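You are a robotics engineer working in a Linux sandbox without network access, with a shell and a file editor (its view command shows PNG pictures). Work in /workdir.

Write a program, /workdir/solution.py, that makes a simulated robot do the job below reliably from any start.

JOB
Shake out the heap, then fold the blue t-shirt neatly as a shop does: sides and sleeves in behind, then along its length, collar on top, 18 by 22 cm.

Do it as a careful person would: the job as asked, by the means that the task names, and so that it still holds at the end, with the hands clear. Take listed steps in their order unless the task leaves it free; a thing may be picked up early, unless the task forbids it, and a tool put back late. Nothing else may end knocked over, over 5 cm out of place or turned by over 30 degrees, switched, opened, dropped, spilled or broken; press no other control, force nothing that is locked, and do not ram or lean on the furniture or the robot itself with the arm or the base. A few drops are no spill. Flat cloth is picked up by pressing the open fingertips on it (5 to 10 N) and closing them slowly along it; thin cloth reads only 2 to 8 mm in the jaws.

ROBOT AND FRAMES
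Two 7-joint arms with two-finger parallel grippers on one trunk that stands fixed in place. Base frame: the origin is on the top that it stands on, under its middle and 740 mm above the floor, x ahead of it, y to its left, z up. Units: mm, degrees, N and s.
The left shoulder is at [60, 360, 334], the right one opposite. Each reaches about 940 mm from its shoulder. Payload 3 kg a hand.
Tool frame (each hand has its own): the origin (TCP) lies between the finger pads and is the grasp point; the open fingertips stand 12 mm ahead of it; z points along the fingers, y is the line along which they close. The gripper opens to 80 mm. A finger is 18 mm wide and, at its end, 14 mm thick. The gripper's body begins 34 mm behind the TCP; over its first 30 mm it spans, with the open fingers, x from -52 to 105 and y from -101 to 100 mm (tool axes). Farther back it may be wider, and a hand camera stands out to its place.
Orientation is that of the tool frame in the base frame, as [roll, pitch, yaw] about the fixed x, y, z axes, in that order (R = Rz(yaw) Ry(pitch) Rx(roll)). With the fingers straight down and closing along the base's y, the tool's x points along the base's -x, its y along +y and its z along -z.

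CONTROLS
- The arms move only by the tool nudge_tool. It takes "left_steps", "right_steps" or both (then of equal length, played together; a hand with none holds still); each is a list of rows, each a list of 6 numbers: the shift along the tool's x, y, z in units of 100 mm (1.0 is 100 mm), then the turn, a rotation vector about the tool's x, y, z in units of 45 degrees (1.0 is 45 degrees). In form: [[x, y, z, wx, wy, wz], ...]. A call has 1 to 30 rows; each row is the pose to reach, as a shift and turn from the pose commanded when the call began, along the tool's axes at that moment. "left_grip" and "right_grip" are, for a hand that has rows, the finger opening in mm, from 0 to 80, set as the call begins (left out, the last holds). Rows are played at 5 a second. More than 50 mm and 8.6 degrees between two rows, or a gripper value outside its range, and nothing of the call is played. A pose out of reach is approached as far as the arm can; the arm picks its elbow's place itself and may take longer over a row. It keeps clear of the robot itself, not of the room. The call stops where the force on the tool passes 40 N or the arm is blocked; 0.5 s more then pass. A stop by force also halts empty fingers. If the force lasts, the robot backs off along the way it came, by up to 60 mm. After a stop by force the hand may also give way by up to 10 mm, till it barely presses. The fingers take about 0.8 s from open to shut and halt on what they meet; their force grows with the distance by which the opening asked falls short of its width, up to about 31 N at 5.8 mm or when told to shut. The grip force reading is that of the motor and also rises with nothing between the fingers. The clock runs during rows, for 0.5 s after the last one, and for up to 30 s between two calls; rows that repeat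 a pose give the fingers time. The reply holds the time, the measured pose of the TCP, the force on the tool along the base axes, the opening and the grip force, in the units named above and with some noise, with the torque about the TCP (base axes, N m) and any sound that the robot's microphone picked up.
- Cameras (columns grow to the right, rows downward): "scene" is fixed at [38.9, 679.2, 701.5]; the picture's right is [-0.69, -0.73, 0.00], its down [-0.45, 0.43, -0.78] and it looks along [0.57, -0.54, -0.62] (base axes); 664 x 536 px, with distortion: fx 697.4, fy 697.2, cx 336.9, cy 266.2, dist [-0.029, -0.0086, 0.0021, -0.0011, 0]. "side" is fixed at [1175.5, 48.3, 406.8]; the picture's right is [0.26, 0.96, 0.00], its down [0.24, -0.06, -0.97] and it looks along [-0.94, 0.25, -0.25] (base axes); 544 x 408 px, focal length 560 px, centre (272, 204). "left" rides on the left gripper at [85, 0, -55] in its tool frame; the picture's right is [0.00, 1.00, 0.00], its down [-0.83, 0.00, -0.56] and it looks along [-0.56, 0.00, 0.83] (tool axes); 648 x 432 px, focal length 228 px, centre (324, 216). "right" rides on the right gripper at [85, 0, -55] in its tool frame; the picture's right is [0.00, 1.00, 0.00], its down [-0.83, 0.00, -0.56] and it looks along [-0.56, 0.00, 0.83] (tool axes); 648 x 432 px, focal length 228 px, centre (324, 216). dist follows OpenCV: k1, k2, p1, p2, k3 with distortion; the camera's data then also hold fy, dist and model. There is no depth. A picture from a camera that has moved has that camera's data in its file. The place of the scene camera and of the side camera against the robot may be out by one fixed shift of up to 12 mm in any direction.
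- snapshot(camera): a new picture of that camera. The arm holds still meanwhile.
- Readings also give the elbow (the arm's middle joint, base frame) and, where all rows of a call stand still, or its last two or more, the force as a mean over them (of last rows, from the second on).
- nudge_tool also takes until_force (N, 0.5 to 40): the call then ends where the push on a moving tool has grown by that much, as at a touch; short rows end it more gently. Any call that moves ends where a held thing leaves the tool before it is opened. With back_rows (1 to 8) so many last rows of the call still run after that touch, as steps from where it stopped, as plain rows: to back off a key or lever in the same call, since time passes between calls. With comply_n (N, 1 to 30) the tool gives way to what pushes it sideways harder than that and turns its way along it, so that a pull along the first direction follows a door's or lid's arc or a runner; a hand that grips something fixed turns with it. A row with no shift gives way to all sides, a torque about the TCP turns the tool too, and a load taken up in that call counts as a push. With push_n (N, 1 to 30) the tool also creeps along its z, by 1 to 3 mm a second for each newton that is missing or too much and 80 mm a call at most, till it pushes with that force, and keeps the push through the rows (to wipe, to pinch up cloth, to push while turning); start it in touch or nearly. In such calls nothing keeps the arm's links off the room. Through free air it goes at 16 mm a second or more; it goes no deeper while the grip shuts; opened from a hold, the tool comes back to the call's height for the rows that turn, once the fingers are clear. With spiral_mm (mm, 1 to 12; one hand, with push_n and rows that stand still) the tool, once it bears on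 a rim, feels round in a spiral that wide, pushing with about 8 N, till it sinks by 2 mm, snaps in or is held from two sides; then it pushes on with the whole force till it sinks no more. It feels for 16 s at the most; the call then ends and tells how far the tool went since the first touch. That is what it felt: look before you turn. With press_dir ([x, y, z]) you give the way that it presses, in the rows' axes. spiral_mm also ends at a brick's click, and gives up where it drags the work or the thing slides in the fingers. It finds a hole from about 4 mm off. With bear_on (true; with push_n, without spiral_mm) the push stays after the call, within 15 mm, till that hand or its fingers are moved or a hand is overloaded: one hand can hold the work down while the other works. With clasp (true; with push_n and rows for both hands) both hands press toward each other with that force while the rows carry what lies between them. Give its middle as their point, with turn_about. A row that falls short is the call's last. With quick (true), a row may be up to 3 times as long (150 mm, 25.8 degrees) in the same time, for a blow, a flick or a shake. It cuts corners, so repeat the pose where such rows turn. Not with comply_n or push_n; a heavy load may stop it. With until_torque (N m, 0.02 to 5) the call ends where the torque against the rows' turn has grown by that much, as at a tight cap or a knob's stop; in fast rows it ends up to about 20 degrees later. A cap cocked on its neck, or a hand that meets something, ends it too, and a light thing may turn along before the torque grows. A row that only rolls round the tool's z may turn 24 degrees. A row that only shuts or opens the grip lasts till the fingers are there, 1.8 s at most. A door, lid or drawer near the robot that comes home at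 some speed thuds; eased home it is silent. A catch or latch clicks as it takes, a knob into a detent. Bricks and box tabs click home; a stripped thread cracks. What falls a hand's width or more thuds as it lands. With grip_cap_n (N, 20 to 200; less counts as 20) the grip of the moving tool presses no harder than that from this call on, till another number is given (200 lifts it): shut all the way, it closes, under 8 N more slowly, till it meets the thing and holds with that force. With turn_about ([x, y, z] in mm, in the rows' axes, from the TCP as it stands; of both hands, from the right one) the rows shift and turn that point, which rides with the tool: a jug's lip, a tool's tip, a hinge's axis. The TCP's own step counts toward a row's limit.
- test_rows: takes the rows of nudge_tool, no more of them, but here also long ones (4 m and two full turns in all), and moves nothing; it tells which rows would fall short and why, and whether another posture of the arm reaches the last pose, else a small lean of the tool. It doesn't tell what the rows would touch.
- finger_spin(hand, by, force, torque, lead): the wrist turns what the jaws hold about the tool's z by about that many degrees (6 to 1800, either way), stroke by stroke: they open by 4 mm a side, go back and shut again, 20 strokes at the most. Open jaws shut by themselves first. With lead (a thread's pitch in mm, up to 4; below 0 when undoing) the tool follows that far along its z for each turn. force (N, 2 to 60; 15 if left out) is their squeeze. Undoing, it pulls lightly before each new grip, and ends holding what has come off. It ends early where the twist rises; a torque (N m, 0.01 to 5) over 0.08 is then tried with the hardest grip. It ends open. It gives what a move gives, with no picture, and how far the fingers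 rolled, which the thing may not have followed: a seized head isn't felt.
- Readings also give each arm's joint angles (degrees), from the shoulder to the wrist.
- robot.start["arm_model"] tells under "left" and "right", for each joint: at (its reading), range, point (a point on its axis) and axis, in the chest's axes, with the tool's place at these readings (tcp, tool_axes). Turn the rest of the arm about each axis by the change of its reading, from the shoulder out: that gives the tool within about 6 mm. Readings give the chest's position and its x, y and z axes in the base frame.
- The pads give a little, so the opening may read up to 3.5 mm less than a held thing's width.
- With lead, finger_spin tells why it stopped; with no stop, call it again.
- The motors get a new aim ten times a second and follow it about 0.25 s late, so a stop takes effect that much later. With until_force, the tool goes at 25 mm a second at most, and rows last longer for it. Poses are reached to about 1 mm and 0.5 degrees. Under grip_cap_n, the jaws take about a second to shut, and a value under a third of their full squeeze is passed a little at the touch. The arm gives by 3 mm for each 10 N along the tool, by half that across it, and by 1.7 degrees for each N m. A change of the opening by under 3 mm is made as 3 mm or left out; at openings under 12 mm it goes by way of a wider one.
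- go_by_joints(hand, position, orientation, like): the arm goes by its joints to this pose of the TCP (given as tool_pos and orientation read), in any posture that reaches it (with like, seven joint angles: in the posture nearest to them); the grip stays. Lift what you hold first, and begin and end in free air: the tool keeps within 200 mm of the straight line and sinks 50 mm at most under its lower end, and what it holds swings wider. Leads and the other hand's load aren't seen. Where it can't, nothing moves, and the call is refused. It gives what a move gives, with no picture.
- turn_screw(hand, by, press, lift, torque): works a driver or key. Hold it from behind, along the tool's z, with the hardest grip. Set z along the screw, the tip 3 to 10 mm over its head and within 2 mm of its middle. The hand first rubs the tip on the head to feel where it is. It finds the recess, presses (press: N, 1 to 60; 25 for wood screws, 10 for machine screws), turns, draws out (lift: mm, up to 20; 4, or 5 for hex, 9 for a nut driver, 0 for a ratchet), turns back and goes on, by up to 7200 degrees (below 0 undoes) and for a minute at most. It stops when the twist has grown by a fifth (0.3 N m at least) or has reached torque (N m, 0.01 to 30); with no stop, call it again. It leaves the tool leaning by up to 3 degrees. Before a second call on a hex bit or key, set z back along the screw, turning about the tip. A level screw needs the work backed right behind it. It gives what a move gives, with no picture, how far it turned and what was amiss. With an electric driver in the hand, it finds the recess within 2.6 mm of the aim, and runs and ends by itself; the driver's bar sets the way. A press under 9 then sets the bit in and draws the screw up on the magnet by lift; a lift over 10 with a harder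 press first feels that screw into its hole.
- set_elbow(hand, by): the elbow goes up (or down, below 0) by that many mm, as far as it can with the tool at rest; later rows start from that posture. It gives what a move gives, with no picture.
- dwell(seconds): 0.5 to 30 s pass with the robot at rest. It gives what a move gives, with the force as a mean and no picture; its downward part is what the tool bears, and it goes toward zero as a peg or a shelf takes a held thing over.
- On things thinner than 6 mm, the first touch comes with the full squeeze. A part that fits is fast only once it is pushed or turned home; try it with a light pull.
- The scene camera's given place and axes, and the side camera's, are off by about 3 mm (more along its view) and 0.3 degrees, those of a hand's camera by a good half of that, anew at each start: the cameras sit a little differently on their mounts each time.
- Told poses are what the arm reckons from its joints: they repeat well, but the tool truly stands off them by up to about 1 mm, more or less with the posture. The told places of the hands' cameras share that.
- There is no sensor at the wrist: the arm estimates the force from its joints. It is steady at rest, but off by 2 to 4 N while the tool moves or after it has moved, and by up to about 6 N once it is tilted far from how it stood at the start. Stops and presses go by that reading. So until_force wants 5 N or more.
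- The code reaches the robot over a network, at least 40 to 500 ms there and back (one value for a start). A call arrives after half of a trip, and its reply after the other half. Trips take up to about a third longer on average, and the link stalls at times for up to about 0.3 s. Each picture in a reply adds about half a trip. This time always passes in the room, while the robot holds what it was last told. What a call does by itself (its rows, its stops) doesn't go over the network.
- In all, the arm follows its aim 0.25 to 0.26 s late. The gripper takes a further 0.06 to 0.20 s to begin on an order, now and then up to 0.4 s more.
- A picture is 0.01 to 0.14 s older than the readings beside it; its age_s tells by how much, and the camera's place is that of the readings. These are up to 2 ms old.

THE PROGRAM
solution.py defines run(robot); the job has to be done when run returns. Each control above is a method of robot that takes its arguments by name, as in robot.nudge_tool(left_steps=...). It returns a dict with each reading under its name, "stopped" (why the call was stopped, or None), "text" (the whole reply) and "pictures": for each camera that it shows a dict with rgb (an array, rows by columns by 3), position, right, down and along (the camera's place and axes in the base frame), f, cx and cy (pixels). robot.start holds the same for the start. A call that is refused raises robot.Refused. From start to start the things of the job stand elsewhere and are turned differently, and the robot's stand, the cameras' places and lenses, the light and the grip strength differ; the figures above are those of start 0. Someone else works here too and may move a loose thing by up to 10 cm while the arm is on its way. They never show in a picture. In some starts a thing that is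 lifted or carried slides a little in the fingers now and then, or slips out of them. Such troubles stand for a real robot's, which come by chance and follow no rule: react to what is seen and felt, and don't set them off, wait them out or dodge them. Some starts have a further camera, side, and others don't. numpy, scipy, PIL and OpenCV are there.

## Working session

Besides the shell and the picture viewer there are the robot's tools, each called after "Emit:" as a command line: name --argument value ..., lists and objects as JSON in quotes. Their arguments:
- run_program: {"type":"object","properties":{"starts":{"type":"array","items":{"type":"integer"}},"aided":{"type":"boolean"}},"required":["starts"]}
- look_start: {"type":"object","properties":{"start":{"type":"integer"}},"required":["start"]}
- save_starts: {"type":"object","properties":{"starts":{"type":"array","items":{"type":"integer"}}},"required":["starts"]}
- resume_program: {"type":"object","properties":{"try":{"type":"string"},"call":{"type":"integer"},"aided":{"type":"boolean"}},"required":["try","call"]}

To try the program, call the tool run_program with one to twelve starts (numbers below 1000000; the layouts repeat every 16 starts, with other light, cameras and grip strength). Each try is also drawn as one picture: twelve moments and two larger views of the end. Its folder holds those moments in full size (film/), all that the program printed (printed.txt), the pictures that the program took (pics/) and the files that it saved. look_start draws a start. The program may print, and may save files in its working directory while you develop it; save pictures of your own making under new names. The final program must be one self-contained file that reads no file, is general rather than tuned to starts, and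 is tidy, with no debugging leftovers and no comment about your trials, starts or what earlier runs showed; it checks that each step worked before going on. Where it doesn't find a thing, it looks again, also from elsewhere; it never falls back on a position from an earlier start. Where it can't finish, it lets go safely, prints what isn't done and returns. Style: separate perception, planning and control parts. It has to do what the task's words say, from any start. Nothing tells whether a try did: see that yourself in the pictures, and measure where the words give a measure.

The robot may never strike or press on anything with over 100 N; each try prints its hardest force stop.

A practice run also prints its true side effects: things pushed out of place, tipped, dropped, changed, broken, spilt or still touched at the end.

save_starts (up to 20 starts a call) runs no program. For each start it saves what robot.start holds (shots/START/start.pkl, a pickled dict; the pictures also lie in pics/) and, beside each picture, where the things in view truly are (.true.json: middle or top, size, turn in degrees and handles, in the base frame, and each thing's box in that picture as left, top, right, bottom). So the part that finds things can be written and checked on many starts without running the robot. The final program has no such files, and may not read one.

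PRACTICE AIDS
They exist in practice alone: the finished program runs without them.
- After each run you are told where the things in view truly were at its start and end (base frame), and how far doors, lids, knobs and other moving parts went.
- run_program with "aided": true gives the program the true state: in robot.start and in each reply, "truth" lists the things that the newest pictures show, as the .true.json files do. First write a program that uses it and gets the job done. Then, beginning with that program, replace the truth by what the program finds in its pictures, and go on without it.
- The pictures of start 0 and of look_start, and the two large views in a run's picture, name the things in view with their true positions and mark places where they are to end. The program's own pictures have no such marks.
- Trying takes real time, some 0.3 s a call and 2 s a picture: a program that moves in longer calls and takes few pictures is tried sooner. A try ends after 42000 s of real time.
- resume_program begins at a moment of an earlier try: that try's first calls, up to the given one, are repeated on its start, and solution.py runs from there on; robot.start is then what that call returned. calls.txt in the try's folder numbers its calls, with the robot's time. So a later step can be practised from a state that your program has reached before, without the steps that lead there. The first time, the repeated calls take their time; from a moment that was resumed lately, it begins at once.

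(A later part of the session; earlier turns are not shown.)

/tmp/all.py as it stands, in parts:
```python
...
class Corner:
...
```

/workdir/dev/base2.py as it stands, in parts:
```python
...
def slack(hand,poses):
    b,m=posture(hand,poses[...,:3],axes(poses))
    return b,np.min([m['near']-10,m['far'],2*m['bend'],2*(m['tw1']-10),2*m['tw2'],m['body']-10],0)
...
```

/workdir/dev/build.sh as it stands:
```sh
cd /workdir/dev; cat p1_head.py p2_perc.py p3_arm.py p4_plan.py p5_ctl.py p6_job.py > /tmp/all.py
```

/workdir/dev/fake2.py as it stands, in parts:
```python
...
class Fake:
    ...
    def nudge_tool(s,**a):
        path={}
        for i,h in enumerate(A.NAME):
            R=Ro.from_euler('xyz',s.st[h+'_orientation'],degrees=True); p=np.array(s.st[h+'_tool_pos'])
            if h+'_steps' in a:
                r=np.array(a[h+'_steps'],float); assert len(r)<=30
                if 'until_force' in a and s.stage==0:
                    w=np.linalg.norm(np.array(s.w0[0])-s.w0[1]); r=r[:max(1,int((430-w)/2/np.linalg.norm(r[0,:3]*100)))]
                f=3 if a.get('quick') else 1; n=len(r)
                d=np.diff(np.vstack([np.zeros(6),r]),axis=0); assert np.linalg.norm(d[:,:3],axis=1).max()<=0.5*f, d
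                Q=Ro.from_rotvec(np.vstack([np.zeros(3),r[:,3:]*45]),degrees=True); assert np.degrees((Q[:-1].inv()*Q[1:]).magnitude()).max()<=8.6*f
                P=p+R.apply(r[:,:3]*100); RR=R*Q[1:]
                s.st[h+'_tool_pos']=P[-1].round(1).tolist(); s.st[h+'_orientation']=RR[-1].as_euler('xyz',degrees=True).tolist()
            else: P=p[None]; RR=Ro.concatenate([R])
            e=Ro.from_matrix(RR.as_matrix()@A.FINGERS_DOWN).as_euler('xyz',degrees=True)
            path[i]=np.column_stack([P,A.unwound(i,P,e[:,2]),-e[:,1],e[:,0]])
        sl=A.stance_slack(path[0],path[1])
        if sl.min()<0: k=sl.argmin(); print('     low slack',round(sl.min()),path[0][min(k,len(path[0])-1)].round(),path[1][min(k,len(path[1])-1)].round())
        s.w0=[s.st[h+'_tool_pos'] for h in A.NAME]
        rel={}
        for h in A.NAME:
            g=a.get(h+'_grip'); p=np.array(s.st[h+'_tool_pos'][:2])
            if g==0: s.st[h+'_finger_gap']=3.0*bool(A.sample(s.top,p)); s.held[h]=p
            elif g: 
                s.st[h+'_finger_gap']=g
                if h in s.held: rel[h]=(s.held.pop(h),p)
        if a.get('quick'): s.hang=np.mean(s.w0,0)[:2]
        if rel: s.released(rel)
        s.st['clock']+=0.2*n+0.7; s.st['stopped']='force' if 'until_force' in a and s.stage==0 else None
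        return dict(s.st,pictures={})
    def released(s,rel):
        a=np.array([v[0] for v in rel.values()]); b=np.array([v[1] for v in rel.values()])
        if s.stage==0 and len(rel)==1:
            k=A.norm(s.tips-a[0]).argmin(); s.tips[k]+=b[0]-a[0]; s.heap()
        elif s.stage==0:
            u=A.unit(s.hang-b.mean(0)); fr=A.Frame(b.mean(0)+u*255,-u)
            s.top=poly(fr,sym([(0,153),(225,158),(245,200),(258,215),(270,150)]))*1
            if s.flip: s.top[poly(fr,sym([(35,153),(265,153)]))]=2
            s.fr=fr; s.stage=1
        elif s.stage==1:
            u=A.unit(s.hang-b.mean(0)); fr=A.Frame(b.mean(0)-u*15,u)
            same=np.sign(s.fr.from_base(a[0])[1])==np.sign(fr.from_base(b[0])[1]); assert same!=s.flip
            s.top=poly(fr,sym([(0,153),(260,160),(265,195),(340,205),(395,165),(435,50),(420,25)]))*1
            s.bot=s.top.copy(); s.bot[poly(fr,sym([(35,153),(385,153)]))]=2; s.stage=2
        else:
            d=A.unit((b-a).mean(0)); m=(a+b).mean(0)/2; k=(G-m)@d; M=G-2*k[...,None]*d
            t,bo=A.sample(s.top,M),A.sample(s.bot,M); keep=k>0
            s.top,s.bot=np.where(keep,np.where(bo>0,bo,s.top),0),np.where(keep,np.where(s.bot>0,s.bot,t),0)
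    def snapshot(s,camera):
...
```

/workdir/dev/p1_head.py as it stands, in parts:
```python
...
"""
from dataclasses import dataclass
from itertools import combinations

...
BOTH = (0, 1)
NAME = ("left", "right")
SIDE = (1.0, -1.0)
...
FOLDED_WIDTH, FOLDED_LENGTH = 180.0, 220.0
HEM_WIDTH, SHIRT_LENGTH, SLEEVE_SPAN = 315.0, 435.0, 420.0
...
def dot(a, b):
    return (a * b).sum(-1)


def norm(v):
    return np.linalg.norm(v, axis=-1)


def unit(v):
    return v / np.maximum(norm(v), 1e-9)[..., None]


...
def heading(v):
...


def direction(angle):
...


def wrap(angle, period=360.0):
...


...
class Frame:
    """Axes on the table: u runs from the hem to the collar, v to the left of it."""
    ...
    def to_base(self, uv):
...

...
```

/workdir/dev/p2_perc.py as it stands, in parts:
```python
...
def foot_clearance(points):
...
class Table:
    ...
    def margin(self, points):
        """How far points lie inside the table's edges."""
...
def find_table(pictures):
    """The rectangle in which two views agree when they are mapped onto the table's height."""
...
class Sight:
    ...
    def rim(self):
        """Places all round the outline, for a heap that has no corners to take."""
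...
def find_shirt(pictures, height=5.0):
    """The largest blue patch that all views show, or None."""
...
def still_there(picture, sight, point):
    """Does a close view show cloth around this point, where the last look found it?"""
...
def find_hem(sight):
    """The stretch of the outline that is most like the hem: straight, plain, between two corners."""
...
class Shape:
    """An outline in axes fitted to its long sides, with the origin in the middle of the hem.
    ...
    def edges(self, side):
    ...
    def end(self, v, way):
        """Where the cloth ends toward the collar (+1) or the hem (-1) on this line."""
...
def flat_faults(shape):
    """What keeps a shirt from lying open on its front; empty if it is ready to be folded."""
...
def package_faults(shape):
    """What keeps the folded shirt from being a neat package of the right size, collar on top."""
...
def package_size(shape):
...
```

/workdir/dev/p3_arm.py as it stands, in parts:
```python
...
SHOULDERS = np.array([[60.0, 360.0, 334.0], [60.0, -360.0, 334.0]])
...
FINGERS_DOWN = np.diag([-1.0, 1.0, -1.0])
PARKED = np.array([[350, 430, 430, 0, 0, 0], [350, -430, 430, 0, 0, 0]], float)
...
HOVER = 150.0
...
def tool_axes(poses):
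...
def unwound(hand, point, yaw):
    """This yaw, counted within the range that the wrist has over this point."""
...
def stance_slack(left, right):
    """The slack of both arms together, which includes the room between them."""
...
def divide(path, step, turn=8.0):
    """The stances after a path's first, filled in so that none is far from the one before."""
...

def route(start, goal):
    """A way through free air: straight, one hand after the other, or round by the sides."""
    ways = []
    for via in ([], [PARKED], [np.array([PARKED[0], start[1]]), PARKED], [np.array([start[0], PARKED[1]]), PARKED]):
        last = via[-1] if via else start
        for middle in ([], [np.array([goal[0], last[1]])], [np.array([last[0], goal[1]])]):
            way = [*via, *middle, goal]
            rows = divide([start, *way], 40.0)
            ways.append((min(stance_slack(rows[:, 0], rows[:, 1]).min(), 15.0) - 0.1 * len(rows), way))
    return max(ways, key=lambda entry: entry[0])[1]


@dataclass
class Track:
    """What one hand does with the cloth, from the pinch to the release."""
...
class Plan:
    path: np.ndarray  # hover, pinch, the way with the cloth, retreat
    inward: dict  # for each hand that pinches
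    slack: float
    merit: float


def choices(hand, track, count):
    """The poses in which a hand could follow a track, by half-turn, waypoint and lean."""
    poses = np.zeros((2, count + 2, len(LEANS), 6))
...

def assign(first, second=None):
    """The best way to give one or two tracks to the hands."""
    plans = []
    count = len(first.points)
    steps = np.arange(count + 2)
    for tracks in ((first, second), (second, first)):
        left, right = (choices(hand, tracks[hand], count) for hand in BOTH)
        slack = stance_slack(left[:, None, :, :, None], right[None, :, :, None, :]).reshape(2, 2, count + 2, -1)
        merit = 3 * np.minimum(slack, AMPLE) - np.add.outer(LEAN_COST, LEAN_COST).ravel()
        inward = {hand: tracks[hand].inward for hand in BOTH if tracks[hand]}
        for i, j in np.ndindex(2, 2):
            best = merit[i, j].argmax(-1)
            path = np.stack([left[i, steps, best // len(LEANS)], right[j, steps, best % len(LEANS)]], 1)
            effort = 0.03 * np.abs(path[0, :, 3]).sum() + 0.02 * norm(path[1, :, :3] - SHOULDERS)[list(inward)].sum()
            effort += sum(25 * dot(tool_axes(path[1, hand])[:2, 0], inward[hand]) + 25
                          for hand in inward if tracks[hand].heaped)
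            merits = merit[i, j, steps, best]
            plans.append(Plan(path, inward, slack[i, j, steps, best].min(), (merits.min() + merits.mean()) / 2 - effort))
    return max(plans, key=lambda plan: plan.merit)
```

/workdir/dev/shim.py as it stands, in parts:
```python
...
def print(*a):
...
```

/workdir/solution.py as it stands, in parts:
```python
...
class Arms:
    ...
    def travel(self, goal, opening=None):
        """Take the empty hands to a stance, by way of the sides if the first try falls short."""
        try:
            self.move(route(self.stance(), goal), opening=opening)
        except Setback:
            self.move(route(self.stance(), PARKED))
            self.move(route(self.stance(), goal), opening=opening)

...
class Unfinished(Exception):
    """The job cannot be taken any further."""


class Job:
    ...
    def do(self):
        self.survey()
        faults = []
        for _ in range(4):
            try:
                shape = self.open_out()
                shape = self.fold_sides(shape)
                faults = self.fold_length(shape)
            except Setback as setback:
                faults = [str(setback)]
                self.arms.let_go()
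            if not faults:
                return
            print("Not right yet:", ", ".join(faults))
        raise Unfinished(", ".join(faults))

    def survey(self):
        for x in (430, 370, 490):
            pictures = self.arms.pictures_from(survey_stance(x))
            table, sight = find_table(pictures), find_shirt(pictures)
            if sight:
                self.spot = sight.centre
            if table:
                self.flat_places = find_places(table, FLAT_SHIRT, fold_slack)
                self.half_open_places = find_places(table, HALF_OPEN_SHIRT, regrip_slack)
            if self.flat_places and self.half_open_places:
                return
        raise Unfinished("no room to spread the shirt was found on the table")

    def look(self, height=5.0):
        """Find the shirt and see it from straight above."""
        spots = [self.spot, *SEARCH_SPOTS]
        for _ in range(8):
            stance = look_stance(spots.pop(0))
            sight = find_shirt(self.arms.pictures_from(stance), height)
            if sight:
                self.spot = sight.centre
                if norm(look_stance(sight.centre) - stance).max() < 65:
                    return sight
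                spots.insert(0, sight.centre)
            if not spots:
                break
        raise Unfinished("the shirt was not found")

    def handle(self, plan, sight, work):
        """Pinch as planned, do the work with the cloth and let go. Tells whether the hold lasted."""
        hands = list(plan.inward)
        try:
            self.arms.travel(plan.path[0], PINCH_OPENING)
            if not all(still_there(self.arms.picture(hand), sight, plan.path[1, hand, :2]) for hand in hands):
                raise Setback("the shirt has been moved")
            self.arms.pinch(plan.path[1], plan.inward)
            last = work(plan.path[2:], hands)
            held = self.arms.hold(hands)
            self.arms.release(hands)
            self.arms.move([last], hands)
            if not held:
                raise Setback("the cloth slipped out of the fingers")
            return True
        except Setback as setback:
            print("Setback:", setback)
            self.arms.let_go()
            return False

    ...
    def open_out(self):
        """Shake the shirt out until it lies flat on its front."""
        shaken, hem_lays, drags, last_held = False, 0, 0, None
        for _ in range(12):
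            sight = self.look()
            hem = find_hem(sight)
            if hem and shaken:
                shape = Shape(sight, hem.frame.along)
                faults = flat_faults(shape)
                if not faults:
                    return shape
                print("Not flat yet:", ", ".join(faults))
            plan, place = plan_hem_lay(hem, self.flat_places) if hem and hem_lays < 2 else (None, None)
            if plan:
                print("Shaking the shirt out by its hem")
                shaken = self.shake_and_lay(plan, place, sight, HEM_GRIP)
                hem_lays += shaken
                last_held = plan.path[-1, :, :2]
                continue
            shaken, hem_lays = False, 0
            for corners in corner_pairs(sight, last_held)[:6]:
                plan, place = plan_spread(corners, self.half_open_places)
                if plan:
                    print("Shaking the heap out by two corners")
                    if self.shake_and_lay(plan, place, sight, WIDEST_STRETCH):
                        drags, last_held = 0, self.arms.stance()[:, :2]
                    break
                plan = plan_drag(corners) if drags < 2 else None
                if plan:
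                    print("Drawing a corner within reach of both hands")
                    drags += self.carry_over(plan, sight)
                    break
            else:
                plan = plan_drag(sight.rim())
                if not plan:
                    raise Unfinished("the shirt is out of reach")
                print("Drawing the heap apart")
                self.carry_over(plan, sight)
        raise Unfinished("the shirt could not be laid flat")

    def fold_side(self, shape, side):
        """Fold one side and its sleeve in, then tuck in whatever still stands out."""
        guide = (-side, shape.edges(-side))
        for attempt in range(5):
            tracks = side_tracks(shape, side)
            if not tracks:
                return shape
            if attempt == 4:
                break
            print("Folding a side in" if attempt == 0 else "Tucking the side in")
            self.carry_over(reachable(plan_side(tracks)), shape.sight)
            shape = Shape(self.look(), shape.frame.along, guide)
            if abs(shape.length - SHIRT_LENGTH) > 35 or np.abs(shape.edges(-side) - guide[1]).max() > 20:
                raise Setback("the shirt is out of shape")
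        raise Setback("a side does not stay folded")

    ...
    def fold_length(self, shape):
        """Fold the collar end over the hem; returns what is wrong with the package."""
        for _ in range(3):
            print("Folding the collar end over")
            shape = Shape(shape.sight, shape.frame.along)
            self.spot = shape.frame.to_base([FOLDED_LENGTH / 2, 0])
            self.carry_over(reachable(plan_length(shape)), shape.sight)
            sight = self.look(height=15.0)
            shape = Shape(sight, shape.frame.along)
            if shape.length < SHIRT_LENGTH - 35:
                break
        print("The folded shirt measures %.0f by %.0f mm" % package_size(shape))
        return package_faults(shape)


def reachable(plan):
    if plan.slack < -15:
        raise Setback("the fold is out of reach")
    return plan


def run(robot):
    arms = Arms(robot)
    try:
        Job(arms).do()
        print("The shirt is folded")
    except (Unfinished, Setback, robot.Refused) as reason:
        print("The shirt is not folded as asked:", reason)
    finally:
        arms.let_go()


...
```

View /workdir/v/a.png

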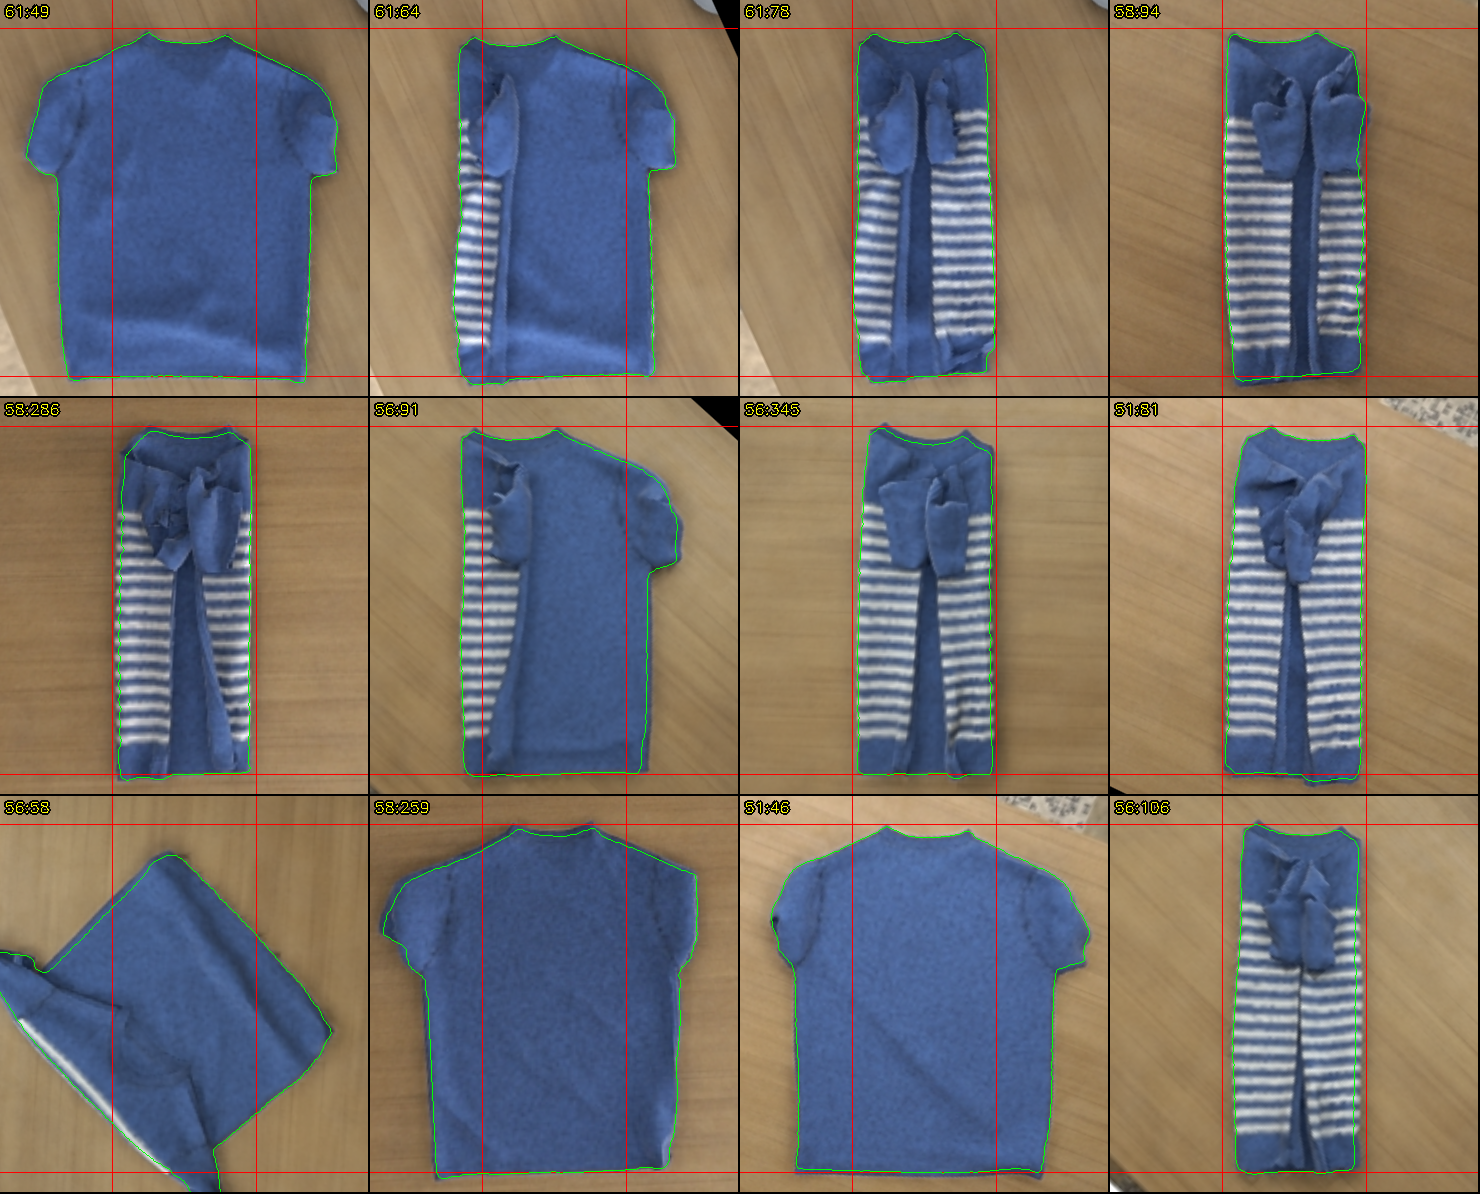

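```bash
cd /workdir/dev; mkdir -p old8; cp p*.py shim.py fake2.py old8/
python - <<'E'
import re
def sub(f,a,b,n=1):
    s=open(f).read(); assert s.count(a)>=1,(f,a); open(f,'w').write(s.replace(a,b) if n==0 else s.replace(a,b,n))
s=open('p3_arm.py').read()
i=s.index('def route(start, goal):'); j=s.index('@dataclass\nclass Track:')
s=s[:i]+'''def routes(start, goal):
    """Ways through free air, best first: straight, one hand after the other, or round by the sides."""
    ways = {}
    for via in ([], [PARKED], [np.array([PARKED[0], start[1]]), PARKED], [np.array([start[0], PARKED[1]]), PARKED]):
        last = via[-1] if via else start
        for middle in ([], [np.array([goal[0], last[1]])], [np.array([last[0], goal[1]])]):
            stances = np.array([start, *via, *middle, goal])
            way = stances[1:][np.diff(stances, axis=0).any((1, 2))] if (start != goal).any() else stances[-1:]
            rows = divide([start, *way], 40.0)
            lack = np.minimum(stance_slack(rows[:, 0], rows[:, 1]) - 15, 0)
            ways[way.tobytes()] = (lack.min() + 0.2 * lack.sum() - 0.1 * len(rows), way)
    return [way for _, way in sorted(ways.values(), key=lambda entry: -entry[0])]


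'''+s[j:]
s=s.replace('''def assign(first, second=None):
    """The best way to give one or two tracks to the hands."""''','''def best_first(plans):
    return sorted((plan for plan in plans if plan.slack > -20), key=lambda plan: -plan.merit)


def assign(first, second=None):
    """The ways to give one or two tracks to the hands, best first."""''')
s=s.replace("    return max(plans, key=lambda plan: plan.merit)\n","    return best_first(plans)\n")
s=s.replace("    merit: float\n\n\ndef choices","    merit: float\n    centre: np.ndarray = None  # of the shirt afterwards, if it is laid elsewhere\n\n\ndef choices")
open('p3_arm.py','w').write(s)
E
cat > p4_plan.py <<'E'


# ---------------------------------------------------------------- planning: the cloth

MIDDLE = np.array([410.0, 0.0])  # both arms work well around here
TOUCH = 27.0  # tool height from which the fingers feel their way down
INSET = 13.0  # of a pinch from the cloth's edge
HEM_GRIP = HEM_WIDTH - 38
SPREAD_GRIP = 460.0
SHOULDER_GRIP = FOLDED_WIDTH - 40
COLLAR_SHORT = 40.0  # the hands stop this far before the hem; the collar then unrolls over it
WIPE = 70.0
RISE = 5  # waypoints from the pinch up to where the shirt hangs
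FLAT_SHIRT = np.array([(u, side * v) for side in (1, -1) for u, v in
                       ((0, 0), (0, 80), (0, 160), (130, 160), (260, 205), (350, 220), (405, 165), (440, 60))], float)
HALF_OPEN_SHIRT = np.array([(u, side * v) for side in (1, -1) for u, v in
                            ((0, 0), (0, 240), (140, 180), (280, 165), (290, 0))], float)


def look_stance(spot):
    """Both cameras look down on this spot, or as near to it as the arms reach."""
    for share in np.linspace(0, 1, 21):
        x, y = spot + share * (MIDDLE - spot)
        stance = np.array([[max(x + 50, 340), y + 150 * side, 520, 0, -18, 0] for side in SIDE])
        if stance_slack(*stance) > 15:
            break
    return stance


def survey_stance(x):
    return np.array([[x, 200 * side, 620, 0, -14, 0] for side in SIDE], float)


def arc(start, shift, end_height, freedom):
    """Turn a piece of cloth over, along a half ellipse that keeps it slack."""
    angles = np.radians(np.arange(0, 181, 30))
    ground = start + np.outer(1 - np.cos(angles), shift) / 2
    heights = np.linspace(TOUCH, end_height, len(angles)) + 0.4 * norm(shift) * np.sin(angles)
    return Track(np.column_stack([ground, heights]), np.full(len(angles), heading(shift)), freedom, unit(shift))


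def side_track(frame, side, u, reach):
    """Fold in the edge that reaches out this far at u; the cloth gathered in the pinch shortens the way."""
    overhang = reach - FOLDED_WIDTH / 2
    gathered = np.interp(u, (100, 300), (20, 27))
    travel = 2 * (overhang - gathered) if overhang > 47 else 2 * overhang
    return arc(frame.to_base([u, side * (reach - INSET)]), -side * travel * frame.across, 28.0, 20.0)


def side_tracks(shape, side):
    """For the lower and the upper half: a track for whatever still stands out on this side."""
    limit = FOLDED_WIDTH / 2 + 14
    beyond = shape.points[side * shape.points[:, 1] > limit]
    tracks = []
    for part, slant in ((beyond[beyond[:, 0] < 200], -0.35), (beyond[beyond[:, 0] >= 200], 0.35)):
        if len(part) > 2:
            if (side * part[:, 1]).max() < FOLDED_WIDTH / 2 + 47:
                slant = 0.0
            u = max(part[(part @ [slant, side]).argmax(), 0], 16.0)
            tracks.append(side_track(shape.frame, side, u, max(shape.edge(u, side), limit)))
    return tracks


def plan_side(tracks):
    """With both hands at once if that can be done, else the longer track alone."""
    longer = max(tracks, key=lambda track: norm(track.points[-1] - track.points[0]))
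    return assign(*tracks) + (assign(longer) if len(tracks) > 1 else [])


def length_track(frame, top, u, v):
    """Carry a shoulder over to the hem, then wipe on past it."""
    track = arc(frame.to_base([u, v]), (COLLAR_SHORT + top - 2 * u - INSET) * frame.along, 42.0, 15.0)
    track.points = np.vstack([track.points, track.points[-1] + np.append(WIPE * track.inward, 0)])
    track.closing = np.pad(track.closing, (0, 1), "edge")
    return track


def plan_length(shape):
    top = shape.points[shape.points[:, 0] > shape.length - 45]
    middle = (top[:, 1].min() + top[:, 1].max()) / 2
    lines = [middle + side * SHOULDER_GRIP / 2 for side in SIDE]
    ends = [max(shape.end(v, 1), shape.length - 22) for v in lines]
    return assign(*[length_track(shape.frame, np.mean(ends), end - INSET, v) for end, v in zip(ends, lines)])


def most_slack(plans):
    return max((plan.slack for plan in plans), default=-40.0)


def fold_plans(frame):
    """The plans for each of the three folds of a shirt that lies flat here."""
    top = SHIRT_LENGTH - 15
    for side in SIDE:
        yield assign(side_track(frame, side, 16, HEM_WIDTH / 2), side_track(frame, side, 340, SLEEVE_SPAN / 2))
    yield assign(*[length_track(frame, top, top - INSET, side * SHOULDER_GRIP / 2) for side in SIDE])


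def regrip_plans(frame):
    """The plans for taking the hem of a shirt that lies half open here."""
    spots = [np.append(frame.to_base([250, side * HEM_GRIP / 2]), TOUCH) for side in SIDE]
    yield assign(*[Track(spot[None], heading(frame.across)[None], 20.0, frame.along) for spot in spots])


@dataclass
class Place:
    frame: Frame
    centre: np.ndarray
    merit: float


def find_places(table, footprint, next_steps):
    """For each direction, the best place on the table to lay this footprint for the next steps."""
    grid = np.stack(np.meshgrid(np.arange(250, 500, 8.0), np.arange(-200, 201, 40.0)), -1)
    middle = np.array([footprint[:, 0].max() / 2, 0.0])
    places = []
    for angle in heading(table.frame.along) + np.arange(0, 360, 22.5):
        points = grid[..., None, :] + Frame(np.zeros(2), direction(angle)).to_base(footprint - middle)
        margins = np.minimum(table.margin(points), foot_clearance(points) - 15).min(-1)
        merits = 2 * np.minimum(margins - 8, 0) - norm(grid - MIDDLE) / 12
        best = Place(None, None, -150.0)
        for line in np.argsort(-merits.max(-1)):
            centre, merit = grid[line, merits[line].argmax()], merits[line].max()
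            if merit > best.merit + 3 and margins[line].max() > -15:
                frame = Frame(centre - middle[0] * direction(angle), direction(angle))
                merit += 3 * min(min(map(most_slack, next_steps(frame))) - 15, 0)
                best = max(best, Place(frame, centre, merit), key=lambda place: place.merit)
        if best.frame:
            places.append(best)
    return sorted(places, key=lambda place: -place.merit)


@dataclass
class Pinch:
    point: np.ndarray
    closing: float
    inward: np.ndarray
    heaped: bool


def lay_tracks(pinches, frame, width, drop, hang_height, closing, freedom):
    """Lift by two pinches, hang the shirt over its far end's place and draw it out toward u = 0.

    The first pinch ends at +v. In the air the fingers close at the given angle to the held edge.
    """
    edge = pinches[0].point - pinches[1].point
    turn = wrap(heading(frame.across) - heading(edge))
    share = np.r_[0, np.linspace(0, 1, RISE)]
    lifts = np.r_[TOUCH, np.linspace(80, hang_height, RISE)]
    centre = (pinches[0].point + pinches[1].point) / 2
    centres = centre + np.outer(share, frame.to_base([drop, 0]) - centre)
    descent = np.array([(drop, hang_height), *np.linspace((drop - 20, drop - 30), (60, 60), 4), (15, TOUCH)])
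    tracks = []
    for pinch, side in zip(pinches, SIDE):
        rising = centres + side * norm(edge) / 2 * direction(heading(edge) + turn * share)
        sinking = frame.to_base([(u, side * width / 2) for u in descent[:, 0]])
        points = np.vstack([np.column_stack([rising, lifts]), np.column_stack([sinking, descent[:, 1]])])
        twist = turn + wrap(heading(edge) + closing - pinch.closing, 180.0)
        closings = pinch.closing + twist * np.r_[share, np.ones(len(descent))]
        tracks.append(Track(points, closings, freedom, pinch.inward, pinch.heaped))
    return tracks


def plan_lay(places, options):
    """The plans for the pairs of tracks that options(frame) offers at these places, best first."""
    plans = []
    for place in places:
        for tracks in options(place.frame):
            for plan in assign(*tracks):
                plan.merit += place.merit - abs(tracks[0].closing[-1] - tracks[0].closing[0]) / 15
                plan.centre = place.centre
                plans.append(plan)
    return best_first(plans)


def plan_hem_lay(hem, places):
    """Lay the shirt on its front by the hem; if the front is up, the corners change sides."""
    pinches = []
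    for corner, side in zip(hem.corners, SIDE):
        inward = hem.frame.along - side * hem.frame.across
        pinches.append(Pinch(corner.point + INSET * inward, heading(hem.frame.across), unit(inward), False))
    if hem.face_up:
        pinches.reverse()
    return plan_lay(places, lambda frame: [lay_tracks(pinches, frame, HEM_GRIP, SHIRT_LENGTH - 5, 560.0, 0.0, 20.0)])


def corner_pinch(corner):
    return Pinch(corner.point + INSET * corner.inward, heading(corner.inward) + 90, corner.inward, True)


def corner_pairs(sight, last_held):
    """Pairs of corners to open the shirt by, best first: far apart, sharp, plain and not just tried."""
    pairs = []
    for pair in combinations(sight.corners, 2):
        points = np.array([corner.point for corner in pair])
        distance = norm(points[0] - points[1])
        merit = min(distance, 450) + sum(min(corner.turn, 100) - 120 * corner.striped for corner in pair)
        if last_held is not None and norm(points[:, None] - last_held).min(-1).max() < 70:
            merit -= 400
        if distance > 150:
            pairs.append((merit, pair))
    return [pair for _, pair in sorted(pairs, key=lambda entry: -entry[0])]


def plan_spread(corners, places):
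    pinches = [corner_pinch(corner) for corner in corners]
    width = max(norm(pinches[0].point - pinches[1].point), SPREAD_GRIP)
    return plan_lay(places, lambda frame: [lay_tracks(order, frame, width, 290.0, 470.0, 90.0, 30.0)
                                           for order in (pinches, pinches[::-1])])


def plan_drag(corners):
    """Draw one of these corners toward the middle, where both hands reach it."""
    plans = []
    for corner in corners:
        pinch = corner_pinch(corner)
        way = unit(MIDDLE - pinch.point)
        ground = pinch.point + np.outer([0, 0.1, 0.9, 1], 150 * unit(way - 0.7 * corner.inward))
        points = np.column_stack([ground, [TOUCH, 50, 50, 30]])
        for plan in assign(Track(points, np.full(4, pinch.closing), 30.0, pinch.inward, True)):
            plan.merit -= 100 * dot(way, corner.inward)
            plans.append(plan)
    return best_first(plans)
E
cat > p5_ctl.py <<'E'


# ---------------------------------------------------------------- control

RAISE = np.array([0.0, 0.0, 1.0, 0.0, 0.0, 0.0])
PINCH_OPENING, RELEASE_OPENING, LOOSE_OPENING, WIPE_OPENING = 40, 32, 16, 60
PRESS = 8.0  # newtons on the open fingertips
TAUT = 5.5  # newtons of pull in stretched cloth
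ROWS_PER_CALL = 22  # these turn a hand by less than half a turn


class Setback(Exception):
    """A step went wrong; the hands let go and the next look tells how to go on."""


def width_of(stance):
    return norm(stance[0, :2] - stance[1, :2])


def with_width(path, width):
    """The same stances with the hands this far apart."""
    path = np.array(path)
    middle = path[..., :2].mean(-2, keepdims=True)
    path[..., :2] = middle + unit(path[..., :2] - middle) * width / 2
    return path


class Arms:
    def __init__(self, robot):
        self.robot = robot
        self.readings = robot.start

    def stance(self):
        poses = []
        for hand in BOTH:
            point = np.array(self.readings[NAME[hand] + "_tool_pos"], float)
            axes = Rotation.from_euler("xyz", self.readings[NAME[hand] + "_orientation"], degrees=True).as_matrix()
            roll, pitch, yaw = Rotation.from_matrix(axes @ FINGERS_DOWN).as_euler("xyz", degrees=True)
            poses.append([*point, unwound(hand, point, yaw), -pitch, roll])
        return np.array(poses)

    def opening(self, hand):
        return self.readings[NAME[hand] + "_finger_gap"]

    def hold(self, hands):
        """Is there cloth between the shut fingers of all these hands?"""
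        return all(1.0 < self.opening(hand) < LOOSE_OPENING - 2 for hand in hands)

    def picture(self, hand):
        return self.robot.snapshot(camera=NAME[hand])["pictures"][NAME[hand]]

    def steps(self, rows, hands):
        """Stances as the robot takes them: shifts and turns along the tools' present axes."""
        now, rows, steps = self.stance(), np.array(rows), {}
        for hand in hands:
            axes = tool_axes(now[hand])
            shifts = (rows[:, hand, :3] - now[hand, :3]) @ axes / 100
            turns = Rotation.from_matrix(axes.T @ tool_axes(rows[:, hand])).as_rotvec(degrees=True) / 45
            steps[NAME[hand] + "_steps"] = np.hstack([shifts, turns]).tolist()
        return steps

    def can_follow(self, path):
        """Ask the robot whether the arms would get through these stances; nothing moves."""
        rows = divide([self.stance(), *path], 1000.0, 80.0)[:30]
        legs = np.diff([self.stance(), *rows], axis=0)
        allowed = (norm(legs[..., :3]).max(1).cumsum() < 3900) & (norm(legs[..., 3:]).max(1).cumsum() < 700)
        return "short" not in self.robot.test_rows(**self.steps(rows[allowed], BOTH))["text"]

    def way_to(self, goal, tries=12):
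        return next((way for way in routes(self.stance(), goal)[:tries] if self.can_follow(way)), None)

    def rehearse(self, plans, tries=12):
        """The first of these plans that the arms can get to, follow and come away from; or None."""
        for plan in plans[:tries]:
            way = self.way_to(plan.path[0], 4)
            if way is not None:
                path = [*way, plan.path[1] - 14 * RAISE, *plan.path[2:]]
                if self.can_follow(path) and any(self.can_follow([*path, *back]) for back in routes(path[-1], PARKED)):
                    return plan
        return None

    def nudge(self, rows, hands, opening=None, **options):
        """Play stances in one call; returns why it was stopped, or None."""
        if opening is not None:
            options.update({NAME[hand] + "_grip": opening for hand in hands})
        self.readings = self.robot.nudge_tool(**self.steps(rows, hands), **options)
        return self.readings["stopped"]

    def move(self, path, hands=BOTH, step=44.0, opening=None):
        rows = list(path)
        while rows:
            rows = list(divide([self.stance(), *rows], step))
            part, rows = rows[:ROWS_PER_CALL], rows[ROWS_PER_CALL:]
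            stopped = self.nudge(part, hands, opening)
            if stopped:
                raise Setback(stopped)
            missed = (self.stance() - part[-1])[list(hands)]
            if norm(missed[:, :3]).max() > 12 or np.abs(wrap(missed[:, 3:])).max() > 15:
                raise Setback("an arm fell short of its aim")

    def park_by_joints(self):
        for hand in (0, 1, 0):
            try:
                self.readings = self.robot.go_by_joints(
                    hand=NAME[hand], position=PARKED[hand, :3].tolist(), orientation=[180.0, 0.0, 180.0],
                    like=list(self.robot.start[NAME[hand] + "_joint angles"]))
            except self.robot.Refused:
                continue

    def travel(self, goal, opening=None):
        """Take the empty hands to a stance; arms that find no way there are parked first."""
        for _ in range(3):
            way = self.way_to(goal)
            if way is not None:
                with suppress(Setback):
                    return self.move(way, opening=opening)
            self.park_by_joints()
        raise Setback("the arms find no way")

    def pictures_from(self, stance):
        self.travel(stance)
        return [self.picture(hand) for hand in BOTH]

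    def pinch(self, stance, inward):
        """Press the open fingertips on the cloth and close them; a hand that misses tries farther in."""
        stance, hands = stance.copy(), list(inward)
        for _ in range(4):
            self.move([stance + height * RAISE for height in (30, 15, 0)], hands, opening=PINCH_OPENING)
            self.nudge([self.stance()] * 4, hands, push_n=PRESS)
            self.nudge([self.stance()], hands, opening=0, push_n=PRESS)
            if any(self.opening(hand) > 7 for hand in hands):
                self.nudge([self.stance() + 4 * RAISE] * 3, hands, opening=0)
            hands = [hand for hand in hands if not self.hold([hand])]
            if not hands:
                return
            for hand in hands:
                stance[hand, :2] += 7 * inward[hand]
        raise Setback("the fingers caught no cloth")

    def carry(self, path, hands, step=44.0):
        """Move with the cloth; if one hand loses it, the other still takes it to the path's end."""
        try:
            self.move(path, hands, step)
        except Setback:
            if self.hold(hands):
                raise
            nearest = norm((path - self.stance())[:, hands, :3]).sum(1).argmin()
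            self.move(path[min(nearest + 1, len(path) - 1):], hands, step)

    def stretch(self, goal):
        """Draw the hands apart to this stance, or till the cloth between them is nearly taut."""
        if width_of(goal) < width_of(self.stance()) + 10:
            self.carry(goal[None], BOTH)
        elif self.nudge(divide([self.stance(), goal], 20.0), BOTH, until_force=TAUT):
            self.carry(with_width([self.stance()], width_of(self.stance()) - 25), BOTH)

    def shake(self):
        stance = self.stance()
        self.nudge([stance - depth * RAISE for depth in (105, 0, 105, 0, 70, 70, 70, 70)], BOTH, quick=True)

    def release(self, hands, opening=RELEASE_OPENING):
        """Open the fingers; tells whether they held the cloth till then."""
        held = self.hold(hands)
        self.nudge([self.stance()], hands, opening=opening)
        return held

    def let_go(self):
        """From any state: set down what is held, open the fingers and rise clear of the table."""
        shut = [hand for hand in BOTH if self.opening(hand) < RELEASE_OPENING - 5]
        if shut:
            self.shift_to_height(np.minimum(self.stance()[:, 2], 60))
            self.release(shut)
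        self.shift_to_height(np.maximum(self.stance()[:, 2], HOVER))

    def shift_to_height(self, heights):
        """Straight up or down if the arms can, else with a step toward the middle or away from the shoulders."""
        stance = self.stance()
        if np.abs(stance[:, 2] - heights).max() < 10:
            return
        shifts = [0.0, 100 * unit(MIDDLE - stance[:, :2].mean(0)), 70 * unit((stance[:, :3] - SHOULDERS)[:, :2])]
        goals = [np.column_stack([stance[:, :2] + shift, heights, stance[:, 3:]]) for shift in shifts]
        with suppress(Setback):
            self.move([next((goal for goal in goals if self.can_follow([goal])), goals[0])])
E
cat > p6_job.py <<'E'


# ---------------------------------------------------------------- the job

SEARCH_SPOTS = np.array([[400, 0], [400, 290], [400, -290], [280, 0], [500, 0]], float)
ROUNDS, OPENING_STEPS = 4, 14


class Unfinished(Exception):
    """The job cannot be taken any further."""


class Job:
    def __init__(self, arms):
        self.arms = arms
        self.spot = MIDDLE  # where the shirt is expected
        self.doubted = None  # the last sight that a close view did not bear out
        self.flat_places = self.half_open_places = None

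    def do(self):
        self.survey()
        faults = []
        for _ in range(ROUNDS):
            try:
                shape = self.open_out()
                shape = self.fold_sides(shape)
                faults = self.fold_length(shape)
            except Setback as setback:
                faults = [str(setback)]
                self.arms.let_go()
            if not faults:
                return
            print("Not right yet:", ", ".join(faults))
        raise Unfinished(", ".join(faults))

    def survey(self):
        for x in (430, 370, 490):
            pictures = self.arms.pictures_from(survey_stance(x))
            table, sight = find_table(pictures), find_shirt(pictures)
            if sight:
                self.spot = sight.centre
            if table:
                self.flat_places = find_places(table, FLAT_SHIRT, fold_plans)
                self.half_open_places = find_places(table, HALF_OPEN_SHIRT, regrip_plans)
            if self.flat_places and self.half_open_places:
                return
        raise Unfinished("no room to spread the shirt was found on the table")

    def look(self, height=5.0):
        """Find the shirt and see it from straight above."""
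        spots = [self.spot, *SEARCH_SPOTS]
        for _ in range(8):
            stance = look_stance(spots.pop(0))
            sight = find_shirt(self.arms.pictures_from(stance), height)
            if sight:
                self.spot = sight.centre
                if norm(look_stance(sight.centre) - stance).max() < 65:
                    return sight
                spots.insert(0, sight.centre)
            if not spots:
                break
        raise Unfinished("the shirt was not found")

    def check_unmoved(self, plan, sight):
        """From just over the pinches; skipped if two looks in a row found the shirt in the same place."""
        doubted, self.doubted = self.doubted, None
        if doubted and same_place(doubted, sight):
            return
        if not all(still_there(self.arms.picture(hand), sight, plan.path[1, hand, :2]) for hand in plan.inward):
            self.doubted = sight
            raise Setback("the shirt may have been moved")

    def handle(self, plan, sight, work):
        """Pinch as planned, do the work, which ends with the release, and rise. Tells whether it went well."""
        hands = list(plan.inward)
        try:
            self.arms.travel(plan.path[0], PINCH_OPENING)
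            self.check_unmoved(plan, sight)
            self.arms.pinch(plan.path[1], plan.inward)
            if not work(plan.path[2:-1], hands):
                raise Setback("the cloth slipped out of the fingers")
            self.arms.move([self.arms.stance() * (1 - RAISE) + plan.path[-1] * RAISE], hands)
            return True
        except Setback as setback:
            print("Setback:", setback)
            self.arms.let_go()
            return False

    def carry_over(self, plan, sight):
        def work(path, hands):
            self.arms.carry(path, hands, step=25.0)
            return self.arms.release(hands)

        return self.handle(plan, sight, work)

    def carry_over_and_wipe(self, plan, sight):
        """The end that was pinched stands up in a curl; the opening fingers push it over, flat."""
        def work(path, hands):
            self.arms.carry(path[:-1], hands, step=25.0)
            held = self.arms.release(hands, LOOSE_OPENING)
            self.arms.move(path[-1:], hands, step=12.0, opening=WIPE_OPENING)
            return held

        return self.handle(plan, sight, work)

    def shake_and_lay(self, plan, sight):
        def work(path, hands):
            self.arms.carry(path[:RISE], hands)
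            if self.arms.hold(hands):
                self.arms.stretch(path[RISE])
                self.arms.shake()
            self.spot = plan.centre
            self.arms.carry(with_width(path[RISE + 1:], width_of(self.arms.stance())), hands)
            return self.arms.release(hands)

        return self.handle(plan, sight, work)

    def open_out(self):
        """Shake the shirt out until it lies flat on its front."""
        shaken, hem_lays, drags, last_held = False, 0, 0, None
        for _ in range(OPENING_STEPS):
            sight = self.look()
            hem = find_hem(sight)
            if hem and shaken:
                shape = Shape(sight, hem.frame.along)
                faults = flat_faults(shape)
                if not faults:
                    return shape
                print("Not flat yet:", ", ".join(faults))
            plan = self.arms.rehearse(plan_hem_lay(hem, self.flat_places)) if hem and hem_lays < 2 else None
            if plan:
                print("Shaking the shirt out by its hem")
                shaken = self.shake_and_lay(plan, sight)
                hem_lays += shaken
                last_held = plan.path[-1, :, :2]
                continue
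            shaken, hem_lays = False, 0
            for corners in corner_pairs(sight, last_held)[:6]:
                plan = self.arms.rehearse(plan_spread(corners, self.half_open_places))
                if plan:
                    print("Shaking the heap out by two corners")
                    if self.shake_and_lay(plan, sight):
                        drags, last_held = 0, self.arms.stance()[:, :2]
                    break
                plan = self.arms.rehearse(plan_drag(corners)) if drags < 2 else None
                if plan:
                    print("Drawing a corner within reach of both hands")
                    drags += self.carry_over(plan, sight)
                    break
            else:
                plan = self.arms.rehearse(plan_drag(sight.rim()))
                if not plan:
                    raise Unfinished("the shirt is out of reach")
                print("Drawing the heap apart")
                self.carry_over(plan, sight)
        raise Unfinished("the shirt could not be laid flat")

    def choose_fold(self, plans):
        """A fold that the arms can make; a place that allows none is not used again."""
        plan = self.arms.rehearse(plans, len(plans))
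        if not plan:
            if len(self.flat_places) > 1:
                self.flat_places.remove(min(self.flat_places, key=lambda place: norm(place.centre - self.spot)))
            raise Setback("the fold is out of reach")
        return plan

    def fold_side(self, shape, side):
        """Fold one side and its sleeve in, then tuck in whatever still stands out."""
        guide = (-side, shape.edges(-side))
        for attempt in range(5):
            tracks = side_tracks(shape, side)
            if not tracks:
                return shape
            if attempt == 4:
                break
            print("Folding a side in" if attempt == 0 else "Tucking the side in")
            self.carry_over(self.choose_fold(plan_side(tracks)), shape.sight)
            shape = Shape(self.look(), shape.frame.along, guide)
            if abs(shape.length - SHIRT_LENGTH) > 35 or np.abs(shape.edges(-side) - guide[1]).max() > 20:
                raise Setback("the shirt is out of shape")
        raise Setback("a side does not stay folded")

    def fold_sides(self, shape):
        shape = self.fold_side(shape, 1)
        shape = Shape(shape.sight, shape.frame.along, (1, FOLDED_WIDTH / 2))
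        return self.fold_side(shape, -1)

    def fold_length(self, shape):
        """Fold the collar end over the hem; returns what is wrong with the package."""
        for _ in range(3):
            print("Folding the collar end over")
            shape = Shape(shape.sight, shape.frame.along)
            plan = self.choose_fold(plan_length(shape))
            self.spot = shape.frame.to_base([FOLDED_LENGTH / 2, 0])
            self.carry_over_and_wipe(plan, shape.sight)
            shape = Shape(self.look(height=15.0), shape.frame.along)
            if shape.length < SHIRT_LENGTH - 35:
                break
        print("The folded shirt measures %.0f by %.0f mm" % package_size(shape))
        return package_faults(shape)


def run(robot):
    arms = Arms(robot)
    try:
        Job(arms).do()
        print("The shirt is folded")
    except (Unfinished, Setback, robot.Refused) as reason:
        print("The shirt is not folded as asked:", reason)
    finally:
        arms.let_go()
E
python - <<'E'
def sub(f,a,b):
    s=open(f).read(); assert s.count(a)==1,(f,a); open(f,'w').write(s.replace(a,b))
sub('p1_head.py','from dataclasses import dataclass\n','from contextlib import suppress\nfrom dataclasses import dataclass\n')
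sub('p2_perc.py','''@dataclass
class Hem:''','''def same_place(first, second):
    return (first.mask & second.mask).sum() > 0.9 * (first.mask | second.mask).sum()


@dataclass
class Hem:''')
sub('fake2.py','''    def released(s,rel):''','''    def test_rows(s,**a):
        assert all(len(v)<=30 for v in a.values()); s.tests=getattr(s,'tests',0)+1
        return dict(text='every row is in reach',stopped=None)
    def released(s,rel):''')
sub('fake2.py',"if 'until_force' in a and s.stage==0:\n","if 0:\n")
sub('fake2.py',"'force' if 'until_force' in a and s.stage==0 else None","None")
E
sh build.sh; python fake2.py 3 9f 10
```

```text
===== 3
Shaking the heap out by two corners
Shaking the shirt out by its hem
     low slack -2 [ 621.  129.  150. -115.   -0.    0.] [366. 125. 199.  54.  -0. -15.]
Folding a side in
Folding a side in
Folding the collar end over
The folded shirt measures 187 by 221 mm
The shirt is folded
  clock 123 cpu 14
===== 9f
Shaking the heap out by two corners
Shaking the shirt out by its hem
Folding a side in
Folding a side in
Folding the collar end over
     low slack -1 [107.  67. 150. -90.  -0. -18.] [109. -73. 150.  90.  -0.  18.]
     low slack -10 [ 107.   67.   88. -100.   -0.   -6.] [109. -73.  88. 100.   0.   6.]
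     low slack -5 [ 107.   67.   27. -105.   -0.    0.] [109. -73.  27. 105.   0.  -0.]
     low slack -5 [ 107.   67.   27. -105.   -0.    0.] [109. -73.  27. 105.   0.  -0.]
     low slack -6 [ 114.   67.   47. -101.   -0.   -4.] [115. -73.  46. 101.  -0.   4.]
The folded shirt measures 186 by 230 mm
The shirt is folded
  clock 118 cpu 20
===== 10
Drawing a corner within reach of both hands
Shaking the heap out by two corners
Shaking the shirt out by its hem
     low slack 0 [ 228.   99.  131. -148.   -9.    0.] [ 374. -134.  131.   32.   -0.    0.]
Folding a side in
Folding a side in
Folding the collar end over
The folded shirt measures 188 by 222 mm
The shirt is folded
  clock 137 cpu 17
```

```bash
cd /workdir/dev; cat > e6.py <<'E'


import pickle as _pk, time as _time
class _Rec:
    def __init__(s,robot): s.r=robot; s.start=robot.start; s.Refused=robot.Refused; s.last=None
    def __getattr__(s,name):
        def call(**k):
            s.last=getattr(s.r,name)(**k); return s.last
        return call
def run(robot):
    R=_Rec(robot); arms=Arms(R); job=Job(arms); job.survey(); sight=job.look(); rec=[]
    def test(tag,plans,n):
        out=[]
        for k,plan in enumerate(plans[:n]):
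            way=arms.way_to(plan.path[0],4); res='noway'; text=R.last['text']; path=None
            if way is not None:
                path=[*way,plan.path[1]-14*RAISE,*plan.path[2:]]
                res='ok' if arms.can_follow(path) else 'path'; text=R.last['text']
                if res=='ok' and not any(arms.can_follow([*path,*b]) for b in routes(path[-1],PARKED)[:5]): res='back'; text=R.last['text']
            rec.append(dict(tag=tag,k=k,res=res,text=text,slack=plan.slack,merit=plan.merit,plan=plan.path,path=path,start=arms.stance()))
            out.append(f'{res}({plan.slack:.0f})')
        print(tag,*out)
    t=_time.time()
    for c in corner_pairs(sight,None)[:1]:
        test('spread',plan_spread(c,job.half_open_places),8); test('drag',plan_drag(c),2)
    for i,p in enumerate(job.half_open_places[:3]):
        fr=Frame(p.frame.to_base([262,0]),-p.frame.along)
        cs=[Corner(0,fr.to_base([0,s*153]),None,90,0) for s in SIDE]
        for up in (False,True):
            test(f'hem{i}{"ud"[not up]} a{heading(p.frame.along):.0f}',plan_hem_lay(Hem(fr,306,cs,up,0),job.flat_places),5)
    for i,p in enumerate(job.flat_places[:5]):
        for j,plans in enumerate(fold_plans(p.frame)):
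            test(f'flat{i} {p.centre.round()} a{heading(p.frame.along):.0f} m{p.merit:.0f} f{j}',plans,3)
    _pk.dump(rec,open('rec.pkl','wb')); print('real',_time.time()-t)
E
cat /tmp/all.py e6.py > ../solution.py
```

```text
(no output)
```

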